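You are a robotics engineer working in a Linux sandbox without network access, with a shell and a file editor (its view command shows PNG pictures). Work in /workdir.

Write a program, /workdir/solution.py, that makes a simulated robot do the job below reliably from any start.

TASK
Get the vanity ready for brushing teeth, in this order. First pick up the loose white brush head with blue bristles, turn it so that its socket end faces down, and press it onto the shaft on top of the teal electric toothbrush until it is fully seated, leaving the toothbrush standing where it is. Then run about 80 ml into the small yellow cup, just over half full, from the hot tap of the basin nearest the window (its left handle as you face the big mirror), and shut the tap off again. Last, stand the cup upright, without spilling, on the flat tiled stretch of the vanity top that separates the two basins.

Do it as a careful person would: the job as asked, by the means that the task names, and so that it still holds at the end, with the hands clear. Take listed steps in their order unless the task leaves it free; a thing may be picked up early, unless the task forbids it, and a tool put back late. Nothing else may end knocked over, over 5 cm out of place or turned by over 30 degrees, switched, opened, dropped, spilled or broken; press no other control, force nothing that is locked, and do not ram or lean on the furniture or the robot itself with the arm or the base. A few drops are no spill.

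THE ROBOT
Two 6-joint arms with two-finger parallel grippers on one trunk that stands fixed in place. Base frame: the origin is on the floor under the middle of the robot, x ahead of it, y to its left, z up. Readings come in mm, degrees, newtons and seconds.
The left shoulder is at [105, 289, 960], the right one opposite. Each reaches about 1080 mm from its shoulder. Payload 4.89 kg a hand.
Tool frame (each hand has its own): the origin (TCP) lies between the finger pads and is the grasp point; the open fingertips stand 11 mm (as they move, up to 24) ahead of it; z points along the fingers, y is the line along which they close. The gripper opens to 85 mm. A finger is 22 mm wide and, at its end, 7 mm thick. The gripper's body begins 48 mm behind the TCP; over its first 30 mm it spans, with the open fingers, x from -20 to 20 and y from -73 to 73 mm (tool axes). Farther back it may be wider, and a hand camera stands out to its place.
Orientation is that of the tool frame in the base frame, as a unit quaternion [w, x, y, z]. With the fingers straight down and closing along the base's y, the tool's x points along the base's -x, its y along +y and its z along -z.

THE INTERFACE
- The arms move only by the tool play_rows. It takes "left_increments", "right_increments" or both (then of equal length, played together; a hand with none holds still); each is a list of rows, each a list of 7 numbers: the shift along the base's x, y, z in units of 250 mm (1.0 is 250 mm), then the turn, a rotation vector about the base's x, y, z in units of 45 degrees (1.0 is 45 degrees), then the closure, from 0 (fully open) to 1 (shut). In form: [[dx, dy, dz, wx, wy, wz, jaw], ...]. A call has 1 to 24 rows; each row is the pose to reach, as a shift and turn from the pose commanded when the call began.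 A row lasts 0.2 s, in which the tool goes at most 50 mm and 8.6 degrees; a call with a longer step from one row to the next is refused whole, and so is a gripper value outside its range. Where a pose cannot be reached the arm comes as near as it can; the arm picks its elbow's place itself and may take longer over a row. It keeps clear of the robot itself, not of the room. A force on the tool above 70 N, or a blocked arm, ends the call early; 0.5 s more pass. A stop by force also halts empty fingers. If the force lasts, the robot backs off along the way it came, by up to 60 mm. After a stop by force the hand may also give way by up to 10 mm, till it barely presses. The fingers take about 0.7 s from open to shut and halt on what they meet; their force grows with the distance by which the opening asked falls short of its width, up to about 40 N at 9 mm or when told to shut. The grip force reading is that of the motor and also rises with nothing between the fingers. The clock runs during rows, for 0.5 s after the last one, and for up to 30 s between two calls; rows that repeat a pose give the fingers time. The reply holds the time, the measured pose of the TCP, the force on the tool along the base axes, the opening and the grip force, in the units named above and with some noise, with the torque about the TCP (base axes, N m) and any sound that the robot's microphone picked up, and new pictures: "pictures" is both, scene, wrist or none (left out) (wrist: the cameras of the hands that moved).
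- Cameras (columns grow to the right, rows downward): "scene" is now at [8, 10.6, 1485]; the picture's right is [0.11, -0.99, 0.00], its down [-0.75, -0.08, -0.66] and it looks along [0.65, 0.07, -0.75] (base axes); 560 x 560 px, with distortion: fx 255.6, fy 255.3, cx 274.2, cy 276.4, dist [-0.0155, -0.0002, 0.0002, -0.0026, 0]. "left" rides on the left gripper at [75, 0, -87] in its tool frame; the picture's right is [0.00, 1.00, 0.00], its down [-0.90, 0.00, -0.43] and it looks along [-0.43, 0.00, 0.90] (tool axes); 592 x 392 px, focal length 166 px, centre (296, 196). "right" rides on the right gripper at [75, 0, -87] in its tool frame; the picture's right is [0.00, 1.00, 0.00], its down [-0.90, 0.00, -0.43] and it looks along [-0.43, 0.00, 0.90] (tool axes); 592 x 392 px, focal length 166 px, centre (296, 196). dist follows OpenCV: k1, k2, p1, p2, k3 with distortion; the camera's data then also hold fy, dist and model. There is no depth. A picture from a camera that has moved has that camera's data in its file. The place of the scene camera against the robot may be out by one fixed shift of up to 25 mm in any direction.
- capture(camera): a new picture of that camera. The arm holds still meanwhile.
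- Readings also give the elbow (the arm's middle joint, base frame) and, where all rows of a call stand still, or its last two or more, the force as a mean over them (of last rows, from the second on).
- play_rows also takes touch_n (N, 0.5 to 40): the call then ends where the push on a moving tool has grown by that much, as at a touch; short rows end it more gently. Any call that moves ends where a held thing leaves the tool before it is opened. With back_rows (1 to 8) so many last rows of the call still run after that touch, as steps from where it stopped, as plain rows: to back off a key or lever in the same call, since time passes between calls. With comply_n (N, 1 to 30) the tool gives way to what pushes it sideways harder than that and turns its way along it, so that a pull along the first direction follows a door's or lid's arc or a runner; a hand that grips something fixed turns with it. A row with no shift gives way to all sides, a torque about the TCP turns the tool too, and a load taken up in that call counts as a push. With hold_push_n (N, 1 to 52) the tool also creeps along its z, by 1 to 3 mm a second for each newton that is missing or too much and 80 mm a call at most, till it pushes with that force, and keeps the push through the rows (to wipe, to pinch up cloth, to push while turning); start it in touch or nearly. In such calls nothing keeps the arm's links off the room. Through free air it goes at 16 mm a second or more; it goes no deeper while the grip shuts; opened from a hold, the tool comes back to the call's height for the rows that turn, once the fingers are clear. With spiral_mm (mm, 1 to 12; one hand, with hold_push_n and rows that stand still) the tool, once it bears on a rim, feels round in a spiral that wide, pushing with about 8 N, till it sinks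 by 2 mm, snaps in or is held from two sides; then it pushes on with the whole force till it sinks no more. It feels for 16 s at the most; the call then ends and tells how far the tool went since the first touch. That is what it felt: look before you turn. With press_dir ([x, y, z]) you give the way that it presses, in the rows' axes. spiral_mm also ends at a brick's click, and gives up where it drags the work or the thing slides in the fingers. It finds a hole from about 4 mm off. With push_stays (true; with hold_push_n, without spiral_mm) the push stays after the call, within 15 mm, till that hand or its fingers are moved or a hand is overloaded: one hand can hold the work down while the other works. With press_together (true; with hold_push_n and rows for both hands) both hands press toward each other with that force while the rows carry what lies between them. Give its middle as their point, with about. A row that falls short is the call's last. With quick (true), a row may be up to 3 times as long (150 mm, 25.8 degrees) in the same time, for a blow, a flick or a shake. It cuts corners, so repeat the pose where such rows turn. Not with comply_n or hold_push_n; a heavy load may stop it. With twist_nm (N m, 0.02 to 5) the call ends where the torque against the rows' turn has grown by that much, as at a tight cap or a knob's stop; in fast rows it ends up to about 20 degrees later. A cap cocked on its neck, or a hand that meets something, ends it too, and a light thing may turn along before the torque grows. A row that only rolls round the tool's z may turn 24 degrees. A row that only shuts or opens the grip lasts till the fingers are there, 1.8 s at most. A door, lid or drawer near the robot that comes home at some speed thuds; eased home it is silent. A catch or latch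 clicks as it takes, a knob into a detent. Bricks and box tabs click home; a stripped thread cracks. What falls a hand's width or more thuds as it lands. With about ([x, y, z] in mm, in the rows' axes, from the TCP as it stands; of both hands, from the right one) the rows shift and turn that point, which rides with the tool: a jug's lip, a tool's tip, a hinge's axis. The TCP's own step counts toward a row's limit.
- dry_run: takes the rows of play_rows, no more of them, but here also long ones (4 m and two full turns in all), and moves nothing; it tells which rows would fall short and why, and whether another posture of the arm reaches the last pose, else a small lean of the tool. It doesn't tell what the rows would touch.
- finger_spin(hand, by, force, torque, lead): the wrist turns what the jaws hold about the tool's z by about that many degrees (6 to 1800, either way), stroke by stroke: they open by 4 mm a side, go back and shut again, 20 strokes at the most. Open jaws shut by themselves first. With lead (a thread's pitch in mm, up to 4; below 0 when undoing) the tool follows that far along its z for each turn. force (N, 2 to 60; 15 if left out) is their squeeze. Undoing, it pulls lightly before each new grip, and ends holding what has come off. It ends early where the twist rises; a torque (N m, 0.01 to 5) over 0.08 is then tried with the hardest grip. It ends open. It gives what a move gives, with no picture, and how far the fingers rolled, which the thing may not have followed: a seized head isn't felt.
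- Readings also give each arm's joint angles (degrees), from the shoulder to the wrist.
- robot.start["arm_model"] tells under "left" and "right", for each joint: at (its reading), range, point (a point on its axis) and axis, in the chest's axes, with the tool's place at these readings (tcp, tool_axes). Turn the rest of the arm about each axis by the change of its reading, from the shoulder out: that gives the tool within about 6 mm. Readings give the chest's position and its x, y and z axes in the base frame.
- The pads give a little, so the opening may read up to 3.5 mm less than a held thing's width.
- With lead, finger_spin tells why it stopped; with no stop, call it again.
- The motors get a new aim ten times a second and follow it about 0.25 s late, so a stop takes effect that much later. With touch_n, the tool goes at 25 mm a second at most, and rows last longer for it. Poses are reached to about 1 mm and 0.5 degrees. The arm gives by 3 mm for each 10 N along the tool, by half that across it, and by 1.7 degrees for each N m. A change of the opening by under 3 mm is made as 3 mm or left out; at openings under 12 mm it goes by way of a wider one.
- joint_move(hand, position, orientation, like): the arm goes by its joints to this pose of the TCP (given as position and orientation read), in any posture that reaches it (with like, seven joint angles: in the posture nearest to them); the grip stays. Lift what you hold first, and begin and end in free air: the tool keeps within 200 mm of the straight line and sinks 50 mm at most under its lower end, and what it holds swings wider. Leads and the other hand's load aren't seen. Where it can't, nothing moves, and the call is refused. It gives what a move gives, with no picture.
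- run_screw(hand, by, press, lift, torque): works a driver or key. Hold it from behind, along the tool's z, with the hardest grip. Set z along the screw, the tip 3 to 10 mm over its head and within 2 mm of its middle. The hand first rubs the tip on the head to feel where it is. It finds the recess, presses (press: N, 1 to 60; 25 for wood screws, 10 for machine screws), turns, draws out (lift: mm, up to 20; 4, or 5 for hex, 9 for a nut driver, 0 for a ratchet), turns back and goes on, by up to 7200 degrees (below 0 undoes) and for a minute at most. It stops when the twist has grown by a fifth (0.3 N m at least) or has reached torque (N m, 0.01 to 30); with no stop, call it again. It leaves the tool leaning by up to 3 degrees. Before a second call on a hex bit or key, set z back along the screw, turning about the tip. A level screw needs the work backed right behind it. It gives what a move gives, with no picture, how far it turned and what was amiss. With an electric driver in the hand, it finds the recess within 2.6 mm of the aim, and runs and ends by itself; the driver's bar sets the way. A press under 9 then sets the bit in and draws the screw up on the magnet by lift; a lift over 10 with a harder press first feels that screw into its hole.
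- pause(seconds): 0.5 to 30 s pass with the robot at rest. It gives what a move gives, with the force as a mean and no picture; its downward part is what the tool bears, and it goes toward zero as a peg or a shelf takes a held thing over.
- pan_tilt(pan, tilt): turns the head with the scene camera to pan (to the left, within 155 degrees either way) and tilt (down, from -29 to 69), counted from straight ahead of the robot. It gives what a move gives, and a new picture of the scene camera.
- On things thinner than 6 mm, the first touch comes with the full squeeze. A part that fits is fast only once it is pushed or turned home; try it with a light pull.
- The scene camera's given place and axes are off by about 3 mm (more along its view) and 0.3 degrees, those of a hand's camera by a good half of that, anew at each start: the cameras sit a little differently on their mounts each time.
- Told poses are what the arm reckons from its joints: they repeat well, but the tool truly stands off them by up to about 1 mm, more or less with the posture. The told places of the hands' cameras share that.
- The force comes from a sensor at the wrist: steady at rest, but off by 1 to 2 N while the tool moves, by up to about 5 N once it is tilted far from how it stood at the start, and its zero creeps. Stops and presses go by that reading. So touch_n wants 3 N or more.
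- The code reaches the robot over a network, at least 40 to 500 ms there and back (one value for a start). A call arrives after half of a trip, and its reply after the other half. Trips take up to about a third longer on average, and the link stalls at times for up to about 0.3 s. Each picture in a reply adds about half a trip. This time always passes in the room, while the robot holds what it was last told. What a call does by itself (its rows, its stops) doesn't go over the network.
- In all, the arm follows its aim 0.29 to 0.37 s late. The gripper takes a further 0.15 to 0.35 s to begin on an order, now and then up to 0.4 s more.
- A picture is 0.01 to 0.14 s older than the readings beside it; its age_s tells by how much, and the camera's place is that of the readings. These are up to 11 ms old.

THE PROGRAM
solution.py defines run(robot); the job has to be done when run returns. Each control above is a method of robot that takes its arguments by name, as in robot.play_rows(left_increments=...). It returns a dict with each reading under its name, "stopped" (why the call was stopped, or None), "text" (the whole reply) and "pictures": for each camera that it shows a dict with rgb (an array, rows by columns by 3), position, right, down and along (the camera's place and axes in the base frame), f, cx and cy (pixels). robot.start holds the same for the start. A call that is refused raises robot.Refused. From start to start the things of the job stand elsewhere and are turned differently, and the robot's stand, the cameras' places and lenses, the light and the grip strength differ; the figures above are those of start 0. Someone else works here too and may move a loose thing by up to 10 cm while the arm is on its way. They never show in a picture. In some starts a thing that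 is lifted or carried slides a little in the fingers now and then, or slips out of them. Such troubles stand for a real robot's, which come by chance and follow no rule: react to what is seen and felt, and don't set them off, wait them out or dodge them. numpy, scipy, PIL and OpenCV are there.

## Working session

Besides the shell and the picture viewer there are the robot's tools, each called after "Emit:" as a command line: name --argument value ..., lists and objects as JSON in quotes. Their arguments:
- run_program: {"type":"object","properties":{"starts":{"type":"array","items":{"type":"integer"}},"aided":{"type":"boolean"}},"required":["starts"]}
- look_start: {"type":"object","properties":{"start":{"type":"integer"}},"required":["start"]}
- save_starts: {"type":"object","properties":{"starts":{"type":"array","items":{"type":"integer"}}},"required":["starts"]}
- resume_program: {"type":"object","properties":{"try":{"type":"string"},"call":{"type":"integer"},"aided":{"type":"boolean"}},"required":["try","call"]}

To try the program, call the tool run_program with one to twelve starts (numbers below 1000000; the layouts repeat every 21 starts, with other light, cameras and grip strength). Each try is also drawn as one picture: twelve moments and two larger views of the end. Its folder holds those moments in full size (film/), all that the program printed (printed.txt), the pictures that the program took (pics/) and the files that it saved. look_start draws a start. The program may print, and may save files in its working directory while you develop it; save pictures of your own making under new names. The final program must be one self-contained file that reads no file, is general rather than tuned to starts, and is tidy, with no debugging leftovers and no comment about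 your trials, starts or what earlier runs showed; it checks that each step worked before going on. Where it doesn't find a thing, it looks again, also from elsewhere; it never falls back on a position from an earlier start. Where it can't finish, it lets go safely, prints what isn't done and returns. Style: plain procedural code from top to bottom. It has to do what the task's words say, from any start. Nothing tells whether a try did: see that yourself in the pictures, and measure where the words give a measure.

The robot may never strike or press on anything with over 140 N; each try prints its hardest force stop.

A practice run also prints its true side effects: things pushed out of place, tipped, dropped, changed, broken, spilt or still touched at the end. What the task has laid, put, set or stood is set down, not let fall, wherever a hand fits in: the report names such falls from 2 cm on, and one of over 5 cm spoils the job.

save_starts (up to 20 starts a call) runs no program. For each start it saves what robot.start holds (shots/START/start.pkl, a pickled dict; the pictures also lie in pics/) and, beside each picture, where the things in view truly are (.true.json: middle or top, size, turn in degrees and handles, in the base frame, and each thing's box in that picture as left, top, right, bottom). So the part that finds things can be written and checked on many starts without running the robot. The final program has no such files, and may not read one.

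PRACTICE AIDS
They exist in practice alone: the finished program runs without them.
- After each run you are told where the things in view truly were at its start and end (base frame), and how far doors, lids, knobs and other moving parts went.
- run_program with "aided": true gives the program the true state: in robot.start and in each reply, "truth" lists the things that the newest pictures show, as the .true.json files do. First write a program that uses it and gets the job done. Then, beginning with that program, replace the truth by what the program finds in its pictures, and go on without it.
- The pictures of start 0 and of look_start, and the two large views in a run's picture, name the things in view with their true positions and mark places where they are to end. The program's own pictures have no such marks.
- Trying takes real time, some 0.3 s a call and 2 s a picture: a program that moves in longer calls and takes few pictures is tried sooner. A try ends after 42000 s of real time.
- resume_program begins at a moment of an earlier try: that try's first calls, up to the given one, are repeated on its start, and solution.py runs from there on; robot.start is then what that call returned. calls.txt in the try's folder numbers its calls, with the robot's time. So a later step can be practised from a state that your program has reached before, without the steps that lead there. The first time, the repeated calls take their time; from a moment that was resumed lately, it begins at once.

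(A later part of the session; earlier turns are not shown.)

Emit:
run_program --starts '[15,126,129,130,131,132,133,135,136,137,139,140]'

```text
start 15: the program ran to its end; ended at 249 s after 147 calls; force stops 0; side effects: none; picture: runs/032_start15/film.png
truly, at the start (base frame, mm): electric toothbrush middle [762.0, -50.0, 996.0], turned 96.0 degrees; rinse cup middle [826.0, 122.0, 948.0], turned -119.0 degrees; vanity top top [720.0, -60.0, 913.0], turned 0.0 degrees; grey cleaning cloth middle [529.0, 337.0, 926.0], its own corners [[425.0, 253.0, 867.0], [670.0, 289.0, 933.0], [667.0, 368.0, 895.0], [413.0, 414.0, 874.0]], 36% lying open; measuring tub lid middle [524.0, -938.0, 1118.0], turned -60.0 degrees
truly, at the end (base frame, mm): electric toothbrush middle [762.0, -50.0, 996.0], turned 96.0 degrees; rinse cup middle [865.0, 135.0, 948.0], turned -147.0 degrees; vanity top top [720.0, -60.0, 913.0], turned 0.0 degrees; worn toothbrush head middle [761.0, -52.0, 1098.0], turned -29.0 degrees; electric toothbrush start button middle [778.0, -48.0, 1013.0], slid to -0.0 (shut 0.0, open 2.0); orange cleaning cloth middle [627.0, -101.0, 945.0], its own corners [[594.0, -234.0, 916.0], [742.0, -111.0, 916.0], [684.0, -11.0, 916.0], [494.0, -50.0, 916.0]], 57% lying open; grey cleaning cloth middle [529.0, 337.0, 926.0], its own corners [[425.0, 253.0, 867.0], [670.0, 289.0, 933.0], [667.0, 368.0, 895.0], [413.0, 414.0, 874.0]], 36% lying open
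truly, parts that move: window side cold tap turns from 0 (shut) to 80 (open) degrees: 0 at the start, 0 to 0 on the way, 0 at the end; window side hot tap turns from 0 (shut) to 80 (open) degrees: 0 at the start, 0 to 8.6 on the way, 0 at the end; window side drain stopper slides from 0 (shut) to 8 (open) mm: 0 at the start, 0 to 0 on the way, 0 at the end; electric toothbrush start button slides from 0 (shut) to 2 (open) mm: -0 at the start, -0 to -0 on the way, -0 at the end; window side top vanity drawer slides from 0 (shut) to 350 (open) mm: 0 at the start, 0 to 0 on the way, 0 at the end; dish soap bottle lid turns from 0 (shut) to 150 (open) degrees: -0 at the start, -0 to -0 on the way, -0 at the end; window side drain lift rod slides from 0 (shut) to 24 (open) mm: -0 at the start, -0 to -0 on the way, -0 at the end
The cup holds about 85 ml.
Done.

start 126: the program ran to its end; ended at 266 s after 143 calls; force stops 0; side effects: none; picture: runs/032_start126/film.png
truly, at the start (base frame, mm): electric toothbrush middle [688.0, 89.0, 996.0], turned 119.0 degrees; rinse cup middle [775.0, 161.0, 948.0], turned 59.0 degrees; vanity top top [720.0, -60.0, 913.0], turned 0.0 degrees; grey cleaning cloth middle [529.0, 337.0, 926.0], its own corners [[425.0, 253.0, 867.0], [670.0, 289.0, 933.0], [667.0, 368.0, 895.0], [413.0, 414.0, 874.0]], 36% lying open; orange cleaning cloth middle [627.0, -101.0, 945.0], its own corners [[594.0, -234.0, 916.0], [742.0, -111.0, 916.0], [684.0, -11.0, 916.0], [494.0, -50.0, 916.0]], 57% lying open; worn toothbrush head middle [615.0, 187.0, 920.0], turned 90.0 degrees; dish soap bottle lid middle [694.0, -312.0, 1107.0], turned to -0.0 degrees (shut 0.0, open 150.0)
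truly, at the end (base frame, mm): electric toothbrush middle [688.0, 89.0, 996.0], turned 120.0 degrees; rinse cup middle [865.0, 134.0, 948.0], turned 75.0 degrees; vanity top top [720.0, -60.0, 913.0], turned 0.0 degrees; worn toothbrush head middle [687.0, 86.0, 1098.0], turned -28.0 degrees; electric toothbrush start button middle [702.0, 97.0, 1013.0], slid to -0.0 (shut 0.0, open 2.0); dish soap bottle lid middle [694.0, -312.0, 1107.0], turned to -0.0 degrees (shut 0.0, open 150.0); orange cleaning cloth middle [627.0, -101.0, 945.0], its own corners [[594.0, -234.0, 916.0], [742.0, -111.0, 916.0], [684.0, -11.0, 916.0], [494.0, -50.0, 916.0]], 57% lying open; grey cleaning cloth middle [529.0, 337.0, 926.0], its own corners [[425.0, 253.0, 867.0], [670.0, 289.0, 933.0], [667.0, 368.0, 895.0], [413.0, 414.0, 874.0]], 36% lying open; dish soap bottle middle [695.0, -312.0, 1008.0], turned -62.0 degrees
truly, parts that move: dish soap bottle lid turns from 0 (shut) to 150 (open) degrees: -0 at the start, -0 to -0 on the way, -0 at the end; window side cold tap turns from 0 (shut) to 80 (open) degrees: 0 at the start, 0 to 0 on the way, 0 at the end; window side hot tap turns from 0 (shut) to 80 (open) degrees: 0 at the start, 0 to 9.1 on the way, 0 at the end; electric toothbrush start button slides from 0 (shut) to 2 (open) mm: -0 at the start, -0 to -0 on the way, -0 at the end; window side drain stopper slides from 0 (shut) to 8 (open) mm: 0 at the start, 0 to 0 on the way, 0 at the end; window side top vanity drawer slides from 0 (shut) to 350 (open) mm: 0 at the start, 0 to 0 on the way, 0 at the end; window side drain lift rod slides from 0 (shut) to 24 (open) mm: -0 at the start, -0 to -0 on the way, -0 at the end
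The cup holds about 81 ml.
Done.

start 129: the program ran to its end; ended at 457 s after 235 calls; force stops 0; side effects: none; picture: runs/032_start129/film.png
truly, at the start (base frame, mm): electric toothbrush middle [487.0, 211.0, 996.0], turned 137.0 degrees; rinse cup middle [715.0, 83.0, 948.0], turned -10.0 degrees; vanity top top [720.0, -60.0, 913.0], turned 0.0 degrees; grey cleaning cloth middle [529.0, 337.0, 926.0], its own corners [[425.0, 253.0, 867.0], [670.0, 289.0, 933.0], [667.0, 368.0, 895.0], [413.0, 414.0, 874.0]], 36% lying open; orange cleaning cloth middle [627.0, -101.0, 945.0], its own corners [[594.0, -234.0, 916.0], [742.0, -111.0, 916.0], [684.0, -11.0, 916.0], [494.0, -50.0, 916.0]], 57% lying open; worn toothbrush head middle [615.0, 187.0, 920.0], turned 90.0 degrees
truly, at the end (base frame, mm): electric toothbrush middle [486.0, 211.0, 996.0], turned 138.0 degrees; rinse cup middle [866.0, 134.0, 948.0], turned -165.0 degrees; vanity top top [720.0, -60.0, 913.0], turned 0.0 degrees; worn toothbrush head middle [484.0, 209.0, 1098.0], turned -57.0 degrees; dish soap bottle lid middle [733.0, -312.0, 1107.0], turned to -0.0 degrees (shut 0.0, open 150.0); orange cleaning cloth middle [627.0, -101.0, 945.0], its own corners [[594.0, -234.0, 916.0], [742.0, -111.0, 916.0], [684.0, -11.0, 916.0], [494.0, -50.0, 916.0]], 57% lying open; grey cleaning cloth middle [529.0, 337.0, 926.0], its own corners [[425.0, 253.0, 867.0], [670.0, 289.0, 933.0], [667.0, 368.0, 895.0], [413.0, 414.0, 874.0]], 36% lying open; dish soap bottle middle [734.0, -312.0, 1008.0], turned -62.0 degrees
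truly, parts that move: dish soap bottle lid turns from 0 (shut) to 150 (open) degrees: -0 at the start, -0 to -0 on the way, -0 at the end; window side cold tap turns from 0 (shut) to 80 (open) degrees: 0 at the start, 0 to 0 on the way, 0 at the end; window side hot tap turns from 0 (shut) to 80 (open) degrees: 0 at the start, 0 to 10.7 on the way, 0 at the end; electric toothbrush start button slides from 0 (shut) to 2 (open) mm: -0 at the start, -0 to -0 on the way, -0 at the end; window side drain stopper slides from 0 (shut) to 8 (open) mm: 0 at the start, 0 to 0 on the way, 0 at the end; window side top vanity drawer slides from 0 (shut) to 350 (open) mm: 0 at the start, 0 to 0 on the way, 0 at the end; window side drain lift rod slides from 0 (shut) to 24 (open) mm: -0 at the start, -0 to -0 on the way, -0 at the end
Trouble: the toothbrush is no longer where it was
Trouble: stopped in row 9 (left hand): the held thing left the tool; the commanded pose is now the measured one
The cup holds about 79 ml.
Done.

start 130: the program ran to its end; ended at 228 s after 139 calls; force stops 0; side effects: none; picture: runs/032_start130/film.png
truly, at the start (base frame, mm): electric toothbrush middle [700.0, 89.0, 996.0], turned 64.0 degrees; rinse cup middle [716.0, 189.0, 948.0], turned -4.0 degrees; vanity top top [720.0, -10.0, 913.0], turned 0.0 degrees; grey cleaning cloth middle [529.0, 387.0, 926.0], its own corners [[425.0, 303.0, 867.0], [670.0, 339.0, 933.0], [667.0, 418.0, 895.0], [413.0, 464.0, 874.0]], 36% lying open; orange cleaning cloth middle [627.0, -51.0, 945.0], its own corners [[594.0, -184.0, 916.0], [742.0, -61.0, 916.0], [684.0, 39.0, 916.0], [494.0, 0.0, 916.0]], 57% lying open; dish soap bottle lid middle [702.0, -262.0, 1107.0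], turned to -0.0 degrees (shut 0.0, open 150.0); worn toothbrush head middle [615.0, 237.0, 920.0], turned 90.0 degrees
truly, at the end (base frame, mm): electric toothbrush middle [700.0, 89.0, 996.0], turned 64.0 degrees; rinse cup middle [865.0, 188.0, 948.0], turned -6.0 degrees; vanity top top [720.0, -10.0, 913.0], turned 0.0 degrees; worn toothbrush head middle [699.0, 87.0, 1098.0], turned -33.0 degrees; electric toothbrush start button middle [715.0, 82.0, 1013.0], slid to -0.0 (shut 0.0, open 2.0); dish soap bottle lid middle [702.0, -262.0, 1107.0], turned to -0.0 degrees (shut 0.0, open 150.0); orange cleaning cloth middle [627.0, -51.0, 945.0], its own corners [[594.0, -184.0, 916.0], [742.0, -61.0, 916.0], [684.0, 39.0, 916.0], [494.0, 0.0, 916.0]], 57% lying open; grey cleaning cloth middle [529.0, 387.0, 926.0], its own corners [[425.0, 303.0, 867.0], [670.0, 339.0, 933.0], [667.0, 418.0, 895.0], [413.0, 464.0, 874.0]], 36% lying open; dish soap bottle middle [703.0, -262.0, 1008.0], turned -62.0 degrees
truly, parts that move: dish soap bottle lid turns from 0 (shut) to 150 (open) degrees: -0 at the start, -0 to -0 on the way, -0 at the end; window side cold tap turns from 0 (shut) to 80 (open) degrees: 0 at the start, 0 to 0 on the way, 0 at the end; window side drain stopper slides from 0 (shut) to 8 (open) mm: 0 at the start, 0 to 0 on the way, 0 at the end; window side top vanity drawer slides from 0 (shut) to 350 (open) mm: 0 at the start, 0 to 0 on the way, 0 at the end; window side drain lift rod slides from 0 (shut) to 24 (open) mm: -0 at the start, -0 to -0 on the way, -0 at the end; window side hot tap turns from 0 (shut) to 80 (open) degrees: 0 at the start, 0 to 8.7 on the way, 0 at the end; electric toothbrush start button slides from 0 (shut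) to 2 (open) mm: -0 at the start, -0 to -0 on the way, -0 at the end
The cup holds about 84 ml.
Done.

start 131: the program ran to its end; ended at 275 s after 159 calls; force stops 0; side effects: none; picture: runs/032_start131/film.png
truly, at the start (base frame, mm): electric toothbrush middle [705.0, 148.0, 996.0], turned -37.0 degrees; rinse cup middle [795.0, 55.0, 948.0], turned 163.0 degrees; vanity top top [720.0, -60.0, 913.0], turned 0.0 degrees; orange cleaning cloth middle [627.0, -101.0, 945.0], its own corners [[594.0, -234.0, 916.0], [742.0, -111.0, 916.0], [684.0, -11.0, 916.0], [494.0, -50.0, 916.0]], 57% lying open; grey cleaning cloth middle [529.0, 337.0, 926.0], its own corners [[425.0, 253.0, 867.0], [670.0, 289.0, 933.0], [667.0, 368.0, 895.0], [413.0, 414.0, 874.0]], 36% lying open; worn toothbrush head middle [615.0, 187.0, 920.0], turned 90.0 degrees
truly, at the end (base frame, mm): electric toothbrush middle [704.0, 148.0, 996.0], turned -37.0 degrees; rinse cup middle [864.0, 135.0, 948.0], turned -169.0 degrees; vanity top top [720.0, -60.0, 913.0], turned 0.0 degrees; worn toothbrush head middle [702.0, 147.0, 1098.0], turned -70.0 degrees; orange cleaning cloth middle [627.0, -101.0, 945.0], its own corners [[594.0, -234.0, 916.0], [742.0, -111.0, 916.0], [684.0, -11.0, 916.0], [494.0, -50.0, 916.0]], 57% lying open; grey cleaning cloth middle [529.0, 337.0, 926.0], its own corners [[425.0, 253.0, 867.0], [670.0, 289.0, 933.0], [667.0, 368.0, 895.0], [413.0, 414.0, 874.0]], 36% lying open; dish soap bottle lid middle [810.0, -312.0, 1107.0], turned to -0.0 degrees (shut 0.0, open 150.0)
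truly, parts that move: dish soap bottle lid turns from 0 (shut) to 150 (open) degrees: -0 at the start, -0 to -0 on the way, -0 at the end; window side cold tap turns from 0 (shut) to 80 (open) degrees: 0 at the start, 0 to 0 on the way, 0 at the end; window side hot tap turns from 0 (shut) to 80 (open) degrees: 0 at the start, 0 to 11.3 on the way, 0 at the end; electric toothbrush start button slides from 0 (shut) to 2 (open) mm: -0 at the start, -0 to -0 on the way, -0 at the end; window side drain stopper slides from 0 (shut) to 8 (open) mm: 0 at the start, 0 to 0 on the way, 0 at the end; window side top vanity drawer slides from 0 (shut) to 350 (open) mm: 0 at the start, 0 to 0 on the way, 0 at the end; window side drain lift rod slides from 0 (shut) to 24 (open) mm: -0 at the start, -0 to -0 on the way, -0 at the end
Trouble: the cup is no longer where it was
The cup holds about 84 ml.
Done.

start 132: the program ran to its end; ended at 247 s after 136 calls; force stops 0; side effects: none; picture: runs/032_start132/film.png
truly, at the start (base frame, mm): electric toothbrush middle [539.0, 87.0, 996.0], turned 76.0 degrees; rinse cup middle [867.0, 164.0, 948.0], turned 39.0 degrees; orange cleaning cloth middle [627.0, -51.0, 945.0], its own corners [[594.0, -184.0, 916.0], [742.0, -61.0, 916.0], [684.0, 39.0, 916.0], [494.0, 0.0, 916.0]], 57% lying open; dish soap bottle lid middle [730.0, -262.0, 1107.0], turned to -0.0 degrees (shut 0.0, open 150.0); grey cleaning cloth middle [529.0, 387.0, 926.0], its own corners [[425.0, 303.0, 867.0], [670.0, 339.0, 933.0], [667.0, 418.0, 895.0], [413.0, 464.0, 874.0]], 36% lying open; worn toothbrush head middle [615.0, 237.0, 920.0], turned 90.0 degrees
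truly, at the end (base frame, mm): electric toothbrush middle [539.0, 87.0, 996.0], turned 76.0 degrees; rinse cup middle [865.0, 186.0, 948.0], turned 25.0 degrees; vanity top top [720.0, -10.0, 913.0], turned 0.0 degrees; worn toothbrush head middle [537.0, 85.0, 1098.0], turned -37.0 degrees; orange cleaning cloth middle [627.0, -51.0, 945.0], its own corners [[594.0, -184.0, 916.0], [742.0, -61.0, 916.0], [684.0, 39.0, 916.0], [494.0, 0.0, 916.0]], 57% lying open; dish soap bottle lid middle [730.0, -262.0, 1107.0], turned to -0.0 degrees (shut 0.0, open 150.0); grey cleaning cloth middle [529.0, 387.0, 926.0], its own corners [[425.0, 303.0, 867.0], [670.0, 339.0, 933.0], [667.0, 418.0, 895.0], [413.0, 464.0, 874.0]], 36% lying open; dish soap bottle middle [731.0, -262.0, 1008.0], turned -62.0 degrees
truly, parts that move: dish soap bottle lid turns from 0 (shut) to 150 (open) degrees: -0 at the start, -0 to -0 on the way, -0 at the end; window side cold tap turns from 0 (shut) to 80 (open) degrees: 0 at the start, 0 to 0 on the way, 0 at the end; window side drain stopper slides from 0 (shut) to 8 (open) mm: 0 at the start, 0 to 0 on the way, 0 at the end; electric toothbrush start button slides from 0 (shut) to 2 (open) mm: -0 at the start, -0 to -0 on the way, -0 at the end; window side top vanity drawer slides from 0 (shut) to 350 (open) mm: 0 at the start, 0 to 0 on the way, 0 at the end; window side drain lift rod slides from 0 (shut) to 24 (open) mm: -0 at the start, -0 to -0 on the way, -0 at the end; window side hot tap turns from 0 (shut) to 80 (open) degrees: 0 at the start, 0 to 7.8 on the way, 0 at the end
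The cup holds about 82 ml.
Done.

start 133: the program ran to its end; ended at 264 s after 143 calls; force stops 0; side effects: none; picture: runs/032_start133/film.png
truly, at the start (base frame, mm): electric toothbrush middle [599.0, 82.0, 996.0], turned 15.0 degrees; rinse cup middle [736.0, 228.0, 948.0], turned 93.0 degrees; vanity top top [720.0, -60.0, 913.0], turned 0.0 degrees; orange cleaning cloth middle [627.0, -101.0, 945.0], its own corners [[594.0, -234.0, 916.0], [742.0, -111.0, 916.0], [684.0, -11.0, 916.0], [494.0, -50.0, 916.0]], 57% lying open; grey cleaning cloth middle [529.0, 337.0, 926.0], its own corners [[425.0, 253.0, 867.0], [670.0, 289.0, 933.0], [667.0, 368.0, 895.0], [413.0, 414.0, 874.0]], 36% lying open; worn toothbrush head middle [615.0, 187.0, 920.0], turned 90.0 degrees; window side safety outlet test button middle [700.0, 891.0, 1129.0], slid to -0.0 (shut 0.0, open 2.0)
truly, at the end (base frame, mm): electric toothbrush middle [600.0, 82.0, 996.0], turned 15.0 degrees; rinse cup middle [868.0, 137.0, 948.0], turned 78.0 degrees; vanity top top [720.0, -60.0, 913.0], turned 0.0 degrees; worn toothbrush head middle [598.0, 80.0, 1098.0], turned -41.0 degrees; orange cleaning cloth middle [627.0, -101.0, 945.0], its own corners [[594.0, -234.0, 916.0], [742.0, -111.0, 916.0], [684.0, -11.0, 916.0], [494.0, -50.0, 916.0]], 57% lying open; grey cleaning cloth middle [529.0, 337.0, 926.0], its own corners [[425.0, 253.0, 867.0], [670.0, 289.0, 933.0], [667.0, 368.0, 895.0], [413.0, 414.0, 874.0]], 36% lying open; dish soap bottle lid middle [807.0, -312.0, 1107.0], turned to -0.0 degrees (shut 0.0, open 150.0)
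truly, parts that move: window side safety outlet test button slides from 0 (shut) to 2 (open) mm: -0 at the start, -0 to -0 on the way, -0 at the end; dish soap bottle lid turns from 0 (shut) to 150 (open) degrees: -0 at the start, -0 to -0 on the way, -0 at the end; window side cold tap turns from 0 (shut) to 80 (open) degrees: 0 at the start, 0 to 0 on the way, 0 at the end; window side hot tap turns from 0 (shut) to 80 (open) degrees: 0 at the start, 0 to 8.8 on the way, 0 at the end; window side drain stopper slides from 0 (shut) to 8 (open) mm: 0 at the start, 0 to 0 on the way, 0 at the end; window side top vanity drawer slides from 0 (shut) to 350 (open) mm: 0 at the start, 0 to 0 on the way, 0 at the end; electric toothbrush start button slides from 0 (shut) to 2 (open) mm: -0 at the start, -0 to -0 on the way, -0 at the end; window side drain lift rod slides from 0 (shut) to 24 (open) mm: -0 at the start, -0 to -0 on the way, -0 at the end
The cup holds about 78 ml.
Done.

start 135: the program ran to its end; ended at 242 s after 132 calls; force stops 0; side effects: none; picture: runs/032_start135/film.png
truly, at the start (base frame, mm): electric toothbrush middle [466.0, 81.0, 996.0], turned -47.0 degrees; rinse cup middle [761.0, 260.0, 948.0], turned -127.0 degrees; vanity top top [670.0, -10.0, 913.0], turned 0.0 degrees; orange cleaning cloth middle [577.0, -51.0, 945.0], its own corners [[544.0, -184.0, 916.0], [692.0, -61.0, 916.0], [634.0, 39.0, 916.0], [444.0, 0.0, 916.0]], 57% lying open; grey cleaning cloth middle [479.0, 387.0, 926.0], its own corners [[375.0, 303.0, 867.0], [620.0, 339.0, 933.0], [617.0, 418.0, 895.0], [363.0, 464.0, 874.0]], 36% lying open; worn toothbrush head middle [565.0, 237.0, 920.0], turned 90.0 degrees
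truly, at the end (base frame, mm): electric toothbrush middle [466.0, 81.0, 996.0], turned -47.0 degrees; rinse cup middle [814.0, 184.0, 948.0], turned -136.0 degrees; vanity top top [670.0, -10.0, 913.0], turned 0.0 degrees; worn toothbrush head middle [465.0, 79.0, 1098.0], turned -39.0 degrees; orange cleaning cloth middle [577.0, -51.0, 945.0], its own corners [[544.0, -184.0, 916.0], [692.0, -61.0, 916.0], [634.0, 39.0, 916.0], [444.0, 0.0, 916.0]], 57% lying open; grey cleaning cloth middle [479.0, 387.0, 926.0], its own corners [[375.0, 303.0, 867.0], [620.0, 339.0, 933.0], [617.0, 418.0, 895.0], [363.0, 464.0, 874.0]], 36% lying open; dish soap bottle lid middle [751.0, -262.0, 1107.0], turned to -0.0 degrees (shut 0.0, open 150.0)
truly, parts that move: dish soap bottle lid turns from 0 (shut) to 150 (open) degrees: -0 at the start, -0 to -0 on the way, -0 at the end; window side cold tap turns from 0 (shut) to 80 (open) degrees: 0 at the start, 0 to 0 on the way, 0 at the end; window side drain stopper slides from 0 (shut) to 8 (open) mm: 0 at the start, 0 to 0 on the way, 0 at the end; window side top vanity drawer slides from 0 (shut) to 350 (open) mm: 0 at the start, 0 to 0 on the way, 0 at the end; electric toothbrush start button slides from 0 (shut) to 2 (open) mm: -0 at the start, -0 to -0 on the way, -0 at the end; window side drain lift rod slides from 0 (shut) to 24 (open) mm: -0 at the start, -0 to -0 on the way, -0 at the end; window side hot tap turns from 0 (shut) to 80 (open) degrees: 0 at the start, 0 to 8.9 on the way, 0 at the end
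The cup holds about 74 ml.
Done.

start 136: the program ran to its end; ended at 287 s after 151 calls; force stops 0; side effects: none; picture: runs/032_start136/film.png
truly, at the start (base frame, mm): electric toothbrush middle [795.0, -83.0, 996.0], turned -115.0 degrees; rinse cup middle [725.0, 119.0, 948.0], turned 66.0 degrees; vanity top top [720.0, -60.0, 913.0], turned 0.0 degrees; grey cleaning cloth middle [529.0, 337.0, 926.0], its own corners [[425.0, 253.0, 867.0], [670.0, 289.0, 933.0], [667.0, 368.0, 895.0], [413.0, 414.0, 874.0]], 36% lying open; measuring tub lid middle [524.0, -938.0, 1118.0], turned -60.0 degrees; worn toothbrush head middle [615.0, 187.0, 920.0], turned 90.0 degrees
truly, at the end (base frame, mm): electric toothbrush middle [795.0, -83.0, 996.0], turned -114.0 degrees; rinse cup middle [870.0, 136.0, 948.0], turned 43.0 degrees; vanity top top [720.0, -60.0, 913.0], turned 0.0 degrees; worn toothbrush head middle [793.0, -85.0, 1098.0], turned -46.0 degrees; electric toothbrush start button middle [780.0, -77.0, 1013.0], slid to -0.0 (shut 0.0, open 2.0); orange cleaning cloth middle [627.0, -101.0, 945.0], its own corners [[594.0, -234.0, 916.0], [742.0, -111.0, 916.0], [684.0, -11.0, 916.0], [494.0, -50.0, 916.0]], 57% lying open; grey cleaning cloth middle [529.0, 337.0, 926.0], its own corners [[425.0, 253.0, 867.0], [670.0, 289.0, 933.0], [667.0, 368.0, 895.0], [413.0, 414.0, 874.0]], 36% lying open
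truly, parts that move: window side cold tap turns from 0 (shut) to 80 (open) degrees: 0 at the start, 0 to 0 on the way, 0 at the end; window side hot tap turns from 0 (shut) to 80 (open) degrees: 0 at the start, 0 to 10 on the way, 0 at the end; electric toothbrush start button slides from 0 (shut) to 2 (open) mm: -0 at the start, -0 to -0 on the way, -0 at the end; window side drain stopper slides from 0 (shut) to 8 (open) mm: 0 at the start, 0 to 0 on the way, 0 at the end; window side top vanity drawer slides from 0 (shut) to 350 (open) mm: 0 at the start, 0 to 0 on the way, 0 at the end; dish soap bottle lid turns from 0 (shut) to 150 (open) degrees: -0 at the start, -0 to -0 on the way, -0 at the end; window side drain lift rod slides from 0 (shut) to 24 (open) mm: -0 at the start, -0 to -0 on the way, -0 at the end
Trouble: the cup is no longer where it was
The cup holds about 79 ml.
Done.

start 137: the program ran to its end; ended at 241 s after 134 calls; force stops 0; side effects: none; picture: runs/032_start137/film.png
truly, at the start (base frame, mm): electric toothbrush middle [511.0, 123.0, 996.0], turned -160.0 degrees; rinse cup middle [793.0, 149.0, 948.0], turned -76.0 degrees; vanity top top [670.0, -60.0, 913.0], turned 0.0 degrees; electric toothbrush start button middle [506.0, 138.0, 1013.0], slid to -0.0 (shut 0.0, open 2.0); grey cleaning cloth middle [479.0, 337.0, 926.0], its own corners [[375.0, 253.0, 867.0], [620.0, 289.0, 933.0], [617.0, 368.0, 895.0], [363.0, 414.0, 874.0]], 36% lying open; orange cleaning cloth middle [577.0, -101.0, 945.0], its own corners [[544.0, -234.0, 916.0], [692.0, -111.0, 916.0], [634.0, -11.0, 916.0], [444.0, -50.0, 916.0]], 57% lying open; worn toothbrush head middle [565.0, 187.0, 920.0], turned 90.0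 degrees
truly, at the end (base frame, mm): electric toothbrush middle [511.0, 122.0, 996.0], turned -160.0 degrees; rinse cup middle [812.0, 141.0, 948.0], turned -77.0 degrees; vanity top top [670.0, -60.0, 913.0], turned 0.0 degrees; worn toothbrush head middle [510.0, 120.0, 1098.0], turned -38.0 degrees; orange cleaning cloth middle [577.0, -101.0, 945.0], its own corners [[544.0, -234.0, 916.0], [692.0, -111.0, 916.0], [634.0, -11.0, 916.0], [444.0, -50.0, 916.0]], 57% lying open; grey cleaning cloth middle [479.0, 337.0, 926.0], its own corners [[375.0, 253.0, 867.0], [620.0, 289.0, 933.0], [617.0, 368.0, 895.0], [363.0, 414.0, 874.0]], 36% lying open; dish soap bottle lid middle [762.0, -312.0, 1107.0], turned to -0.0 degrees (shut 0.0, open 150.0)
truly, parts that move: electric toothbrush start button slides from 0 (shut) to 2 (open) mm: -0 at the start, -0 to -0 on the way, -0 at the end; dish soap bottle lid turns from 0 (shut) to 150 (open) degrees: -0 at the start, -0 to -0 on the way, -0 at the end; window side cold tap turns from 0 (shut) to 80 (open) degrees: 0 at the start, 0 to 0 on the way, 0 at the end; window side hot tap turns from 0 (shut) to 80 (open) degrees: 0 at the start, 0 to 8.8 on the way, 0 at the end; window side drain stopper slides from 0 (shut) to 8 (open) mm: 0 at the start, 0 to 0 on the way, 0 at the end; window side top vanity drawer slides from 0 (shut) to 350 (open) mm: 0 at the start, 0 to 0 on the way, 0 at the end; window side drain lift rod slides from 0 (shut) to 24 (open) mm: -0 at the start, -0 to -0 on the way, -0 at the end
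The cup holds about 79 ml.
Done.

start 139: the program ran to its end; ended at 283 s after 149 calls; force stops 0; side effects: none; picture: runs/032_start139/film.png
truly, at the start (base frame, mm): electric toothbrush middle [569.0, 87.0, 996.0], turned -109.0 degrees; rinse cup middle [797.0, 99.0, 948.0], turned 0.0 degrees; vanity top top [670.0, -60.0, 913.0], turned 0.0 degrees; orange cleaning cloth middle [577.0, -101.0, 945.0], its own corners [[544.0, -234.0, 916.0], [692.0, -111.0, 916.0], [634.0, -11.0, 916.0], [444.0, -50.0, 916.0]], 57% lying open; grey cleaning cloth middle [479.0, 337.0, 926.0], its own corners [[375.0, 253.0, 867.0], [620.0, 289.0, 933.0], [617.0, 368.0, 895.0], [363.0, 414.0, 874.0]], 36% lying open; worn toothbrush head middle [565.0, 187.0, 920.0], turned 90.0 degrees
truly, at the end (base frame, mm): electric toothbrush middle [569.0, 87.0, 996.0], turned -108.0 degrees; rinse cup middle [815.0, 135.0, 948.0], turned 0.0 degrees; vanity top top [670.0, -60.0, 913.0], turned 0.0 degrees; worn toothbrush head middle [568.0, 84.0, 1098.0], turned -29.0 degrees; orange cleaning cloth middle [577.0, -101.0, 945.0], its own corners [[544.0, -234.0, 916.0], [692.0, -111.0, 916.0], [634.0, -11.0, 916.0], [444.0, -50.0, 916.0]], 57% lying open; grey cleaning cloth middle [479.0, 337.0, 926.0], its own corners [[375.0, 253.0, 867.0], [620.0, 289.0, 933.0], [617.0, 368.0, 895.0], [363.0, 414.0, 874.0]], 36% lying open; dish soap bottle lid middle [755.0, -312.0, 1107.0], turned to -0.0 degrees (shut 0.0, open 150.0)
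truly, parts that move: dish soap bottle lid turns from 0 (shut) to 150 (open) degrees: -0 at the start, -0 to -0 on the way, -0 at the end; window side cold tap turns from 0 (shut) to 80 (open) degrees: 0 at the start, 0 to 0 on the way, 0 at the end; window side hot tap turns from 0 (shut) to 80 (open) degrees: 0 at the start, 0 to 10.8 on the way, 0 at the end; electric toothbrush start button slides from 0 (shut) to 2 (open) mm: -0 at the start, -0 to -0 on the way, -0 at the end; window side drain stopper slides from 0 (shut) to 8 (open) mm: 0 at the start, 0 to 0 on the way, 0 at the end; window side top vanity drawer slides from 0 (shut) to 350 (open) mm: 0 at the start, 0 to 0 on the way, 0 at the end; window side drain lift rod slides from 0 (shut) to 24 (open) mm: -0 at the start, -0 to -0 on the way, -0 at the end
The cup holds about 82 ml.
Done.

start 140: the program ran to its end; ended at 336 s after 183 calls; force stops 0; side effects: none; picture: runs/032_start140/film.png
truly, at the start (base frame, mm): electric toothbrush middle [700.0, 195.0, 996.0], turned -11.0 degrees; rinse cup middle [757.0, 83.0, 948.0], turned -162.0 degrees; vanity top top [670.0, -60.0, 913.0], turned 0.0 degrees; orange cleaning cloth middle [577.0, -101.0, 945.0], its own corners [[544.0, -234.0, 916.0], [692.0, -111.0, 916.0], [634.0, -11.0, 916.0], [444.0, -50.0, 916.0]], 57% lying open; worn toothbrush head middle [565.0, 187.0, 920.0], turned 90.0 degrees; grey cleaning cloth middle [479.0, 337.0, 926.0], its own corners [[375.0, 253.0, 867.0], [620.0, 289.0, 933.0], [617.0, 368.0, 895.0], [363.0, 414.0, 874.0]], 36% lying open
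truly, at the end (base frame, mm): electric toothbrush middle [700.0, 195.0, 996.0], turned -10.0 degrees; rinse cup middle [633.0, 136.0, 948.0], turned 147.0 degrees; vanity top top [670.0, -60.0, 913.0], turned 0.0 degrees; worn toothbrush head middle [699.0, 192.0, 1098.0], turned -27.0 degrees; electric toothbrush start button middle [697.0, 179.0, 1013.0], slid to -0.0 (shut 0.0, open 2.0); orange cleaning cloth middle [577.0, -101.0, 945.0], its own corners [[544.0, -234.0, 916.0], [692.0, -111.0, 916.0], [634.0, -11.0, 916.0], [444.0, -50.0, 916.0]], 57% lying open; grey cleaning cloth middle [479.0, 337.0, 926.0], its own corners [[375.0, 253.0, 867.0], [620.0, 289.0, 933.0], [617.0, 368.0, 895.0], [363.0, 414.0, 874.0]], 36% lying open
truly, parts that move: window side cold tap turns from 0 (shut) to 80 (open) degrees: 0 at the start, 0 to 0 on the way, 0 at the end; window side hot tap turns from 0 (shut) to 80 (open) degrees: 0 at the start, 0 to 9.2 on the way, 0 at the end; electric toothbrush start button slides from 0 (shut) to 2 (open) mm: -0 at the start, -0 to -0 on the way, -0 at the end; window side drain stopper slides from 0 (shut) to 8 (open) mm: 0 at the start, 0 to 0 on the way, 0 at the end; window side top vanity drawer slides from 0 (shut) to 350 (open) mm: 0 at the start, 0 to 0 on the way, 0 at the end; dish soap bottle lid turns from 0 (shut) to 150 (open) degrees: -0 at the start, -0 to -0 on the way, -0 at the end; window side drain lift rod slides from 0 (shut) to 24 (open) mm: -0 at the start, -0 to -0 on the way, -0 at the end
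Trouble: the cup is no longer where it was
Trouble: stopped in row 4 (left hand): the held thing left the tool; the commanded pose is now the measured one
The cup holds about 75 ml.
Done.
```

```bash
cd /workdir && ls && wc -l src/*.py && cat build.py && cat src/a_base.py
```

```text
build.py
dev
pics
runs
shots
solution.py
src
start0
tab.py
  145 src/a_base.py
  265 src/b_move.py
  400 src/c_vision.py
  699 src/d_steps.py
 1509 total
import sys,re
s=''.join(open(f'/workdir/src/{n}.py').read() for n in ('a_base','b_move','c_vision','d_steps'))
if len(sys.argv)>1 and sys.argv[1]=='final':
    s=''.join(l for l in s.splitlines(True) if '# DEBUG' not in l)
else:
    s+='''

np.set_printoptions(precision=1, suppress=True, linewidth=200)
def log(*a):
    with open('debug.txt', 'a') as f: print(state['reply']['time'], *a, file=f)
'''
    for extra in sys.argv[1:]: s+=open(extra).read()
open('/workdir/solution.py','w').write(s)
compile(s,'solution.py','exec')
"""Fit the brush head on the toothbrush, run 80 ml of hot water into the cup, stand the cup down.

Lengths are in mm, angles in degrees. A pose is [x, y, z, heading, pitch, roll] of a TCP in the
base frame: at zero angles the fingers point down, and pitch leans them toward the heading.
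The cup's pose is that of a tool at the middle of its rim that points at its bottom.
The vanity's frame has its origin under the middle of the window-side basin, x toward the big
mirror and y toward the window.
"""
import contextlib
import heapq
import itertools

import cv2
import numpy as np
from scipy.optimize import minimize
from scipy.spatial.transform import Rotation

# The vanity, in its own frame.
TOP = 913.0
BASIN_RADII, BASIN_RIM = (218.0, 256.0), TOP + 12
BOWL_X, BOWL_RADII = -33.0, (128.0, 176.0, 148.0)
FRONT_X, MIRROR_X, WALL_Y = -272.0, 274.0, 373.0
STRETCH_X, STRETCH_Y = (-234.0, 246.0), (-857.0, -297.0)
HOT_PIVOT, COLD_PIVOT, LEVER_Z = (174.0, 116.0), (174.0, -84.0), 970.0
TRICKLE = 10.0   # the lever's angle for a gentle stream
SPOUT_Y, STREAM_X = 16.0, 34.0
SPOUT_PROFILE = ((50.0, 1001.0), (80.0, 1029.0), (113.0, 1042.0), (191.0, 1042.0))
HUNG_CLOTH = ((-235.0, -183.0, 75.0), (-150.0, -186.0, 60.0), (-85.0, -189.0, 48.0))   # x, y, radius

# The things: outlines as (height, radius).
BRUSH_OUTLINE = ((0.0, 15.0), (55.0, 15.0), (127.0, 13.0), (150.0, 8.2))
SHAFT_LENGTH = 16.0
SHAFT_TIP = TOP + BRUSH_OUTLINE[-1][0] + SHAFT_LENGTH
HEAD_LENGTH, HEAD_RADIUS = 70.0, 7.0
SEATED_TOP = SHAFT_TIP - SHAFT_LENGTH + HEAD_LENGTH
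CUP_OUTLINE = ((0.0, 22.0), (70.0, 33.0))
CUP_HEIGHT, CUP_WALL, CUP_BOTTOM = CUP_OUTLINE[-1][0], 1.5, 2.0
CUP_LYING = 81.0   # the tilt of its axis when it lies on its side
WANTED_ML = 80.0
CLOTH_HEIGHT, BOTTLE_HEIGHT = 70.0, 205.0

# The hands.
FULL_OPENING = 85.0
CAMERA_MOUNT = np.array([75.0, 0.0, -87.0])
UP = np.array([0.0, 0.0, 1.0])
CREEP = 1.2   # how fast the force sensor's zero may drift, as ml of water a second
CUP_SLANT = 25.0   # of the fingers to the cup's axis
# Holds on the lying head, as (distance from its socket end, turn of the hand, pitch).
FITTING_HOLDS = tuple((42, 0, pitch) for pitch in (-15, -20, -10, -26, -5))
OTHER_HOLDS = tuple((25, flip, pitch) for pitch in (0, 20, -20, 35, -35, 48, -48) for flip in (0, 180))
MARGIN = 20.0
JOINT_LOW = (-165, -46, 0, 4, -64, -145, -165)   # within these angles an arm keeps off the trunk and itself
JOINT_HIGH = (165, 110, 0, 155, 270, 145, 165)

# Places in the base frame: the right hand's rest, and where the left hand first looks for the basin.
RIGHT_REST = (400.0, -380.0, 1270.0)
FIRST_LOOKS = ((650, 400, 1250), (600, 550, 1280), (560, 250, 1280))

# Places in the vanity's frame: viewpoints (with heading and pitch), and where the cup may stand.
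STRETCH_LOOKS = (((-110, -390, 1250), 0, 5), ((60, -400, 1230), 0, 20), ((-20, -400, 1160), 0, 0),
                 ((-20, -330, 1220), -50, 20), ((-20, -520, 1220), 40, 20), ((-60, -600, 1250), 0, 10),
                 ((0, -150, 1240), 0, 15), ((-40, 100, 1240), 0, 10))
FAUCET_LOOKS = ((126, 53, 1160), (100, 90, 1160), (110, 0, 1180))
PARKING_PLACES = ((178, -232), (-154, 273))
GOAL_PLACES = tuple((x, y) for y in (-380, -440, -500) for x in (150, 90, 30, -30, -90))

state = {}   # the robot, its last reply and each hand's commanded pose and opening
world = {}   # where the vanity and the things were last seen


class Trouble(Exception):
    """A step did not go as it should."""


# ---------------------------------------------------------------- geometry

def turn(axis, degrees):
    return cv2.Rodrigues(np.radians(degrees) * np.asarray(axis, float))[0]


def direction(heading):
    return turn(UP, heading)[:, 0]


def heading_of(vector):
    return np.degrees(np.arctan2(vector[1], vector[0]))


def wrapped(heading):
    return (heading + 180) % 360 - 180


def pose_at(position, heading=0.0, pitch=0.0, roll=0.0):
    return np.array([*position, heading, pitch, roll], float)


def tool_axes(pose):
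    return turn(UP, pose[3]) @ turn([0, -1, 0], pose[4]) @ np.diag([-1.0, 1.0, -1.0]) @ turn(UP, pose[5])


def pose_placing(tool_point, place, heading, pitch, roll=0.0):
    """The pose that brings a point of the tool frame to a place."""
    pose = pose_at(place, heading, pitch, roll)
    return shifted(pose, -tool_axes(pose) @ tool_point)


def shifted(pose, shift):
    return pose + np.r_[shift, 0.0, 0.0, 0.0]


def backed_off(pose, distance):
    return shifted(pose, -distance * tool_axes(pose)[:, 2])


def at_height(pose, z):
    return shifted(pose, (z - pose[2]) * UP)


def from_vanity(points, frame=None):
    x, y, yaw = world["vanity"] if frame is None else frame
    return np.asarray(points, float) @ turn(UP, yaw).T + [x, y, 0.0]


def to_vanity(points):
    x, y, yaw = world["vanity"]
    return (np.asarray(points, float) - [x, y, 0.0]) @ turn(UP, yaw)


def vanity_pose(position, heading=0.0, pitch=0.0, roll=0.0):
    return pose_at(from_vanity(position), heading + world["vanity"][2], pitch, roll)


def circle(radius, z, count=32):
    angles = np.linspace(0, 2 * np.pi, count, endpoint=False)
    return np.c_[radius * np.cos(angles), radius * np.sin(angles), np.full(count, z)]


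def climb(score, start, steps):
    """The best point near start, and its score."""
    simplex = np.vstack([start, start + np.diag(np.asarray(steps, float))])
    found = minimize(lambda x: -score(x), start, method="Nelder-Mead",
                     options={"initial_simplex": simplex, "xatol": 0.05, "fatol": 1e-4})
    return found.x, -found.fun
```

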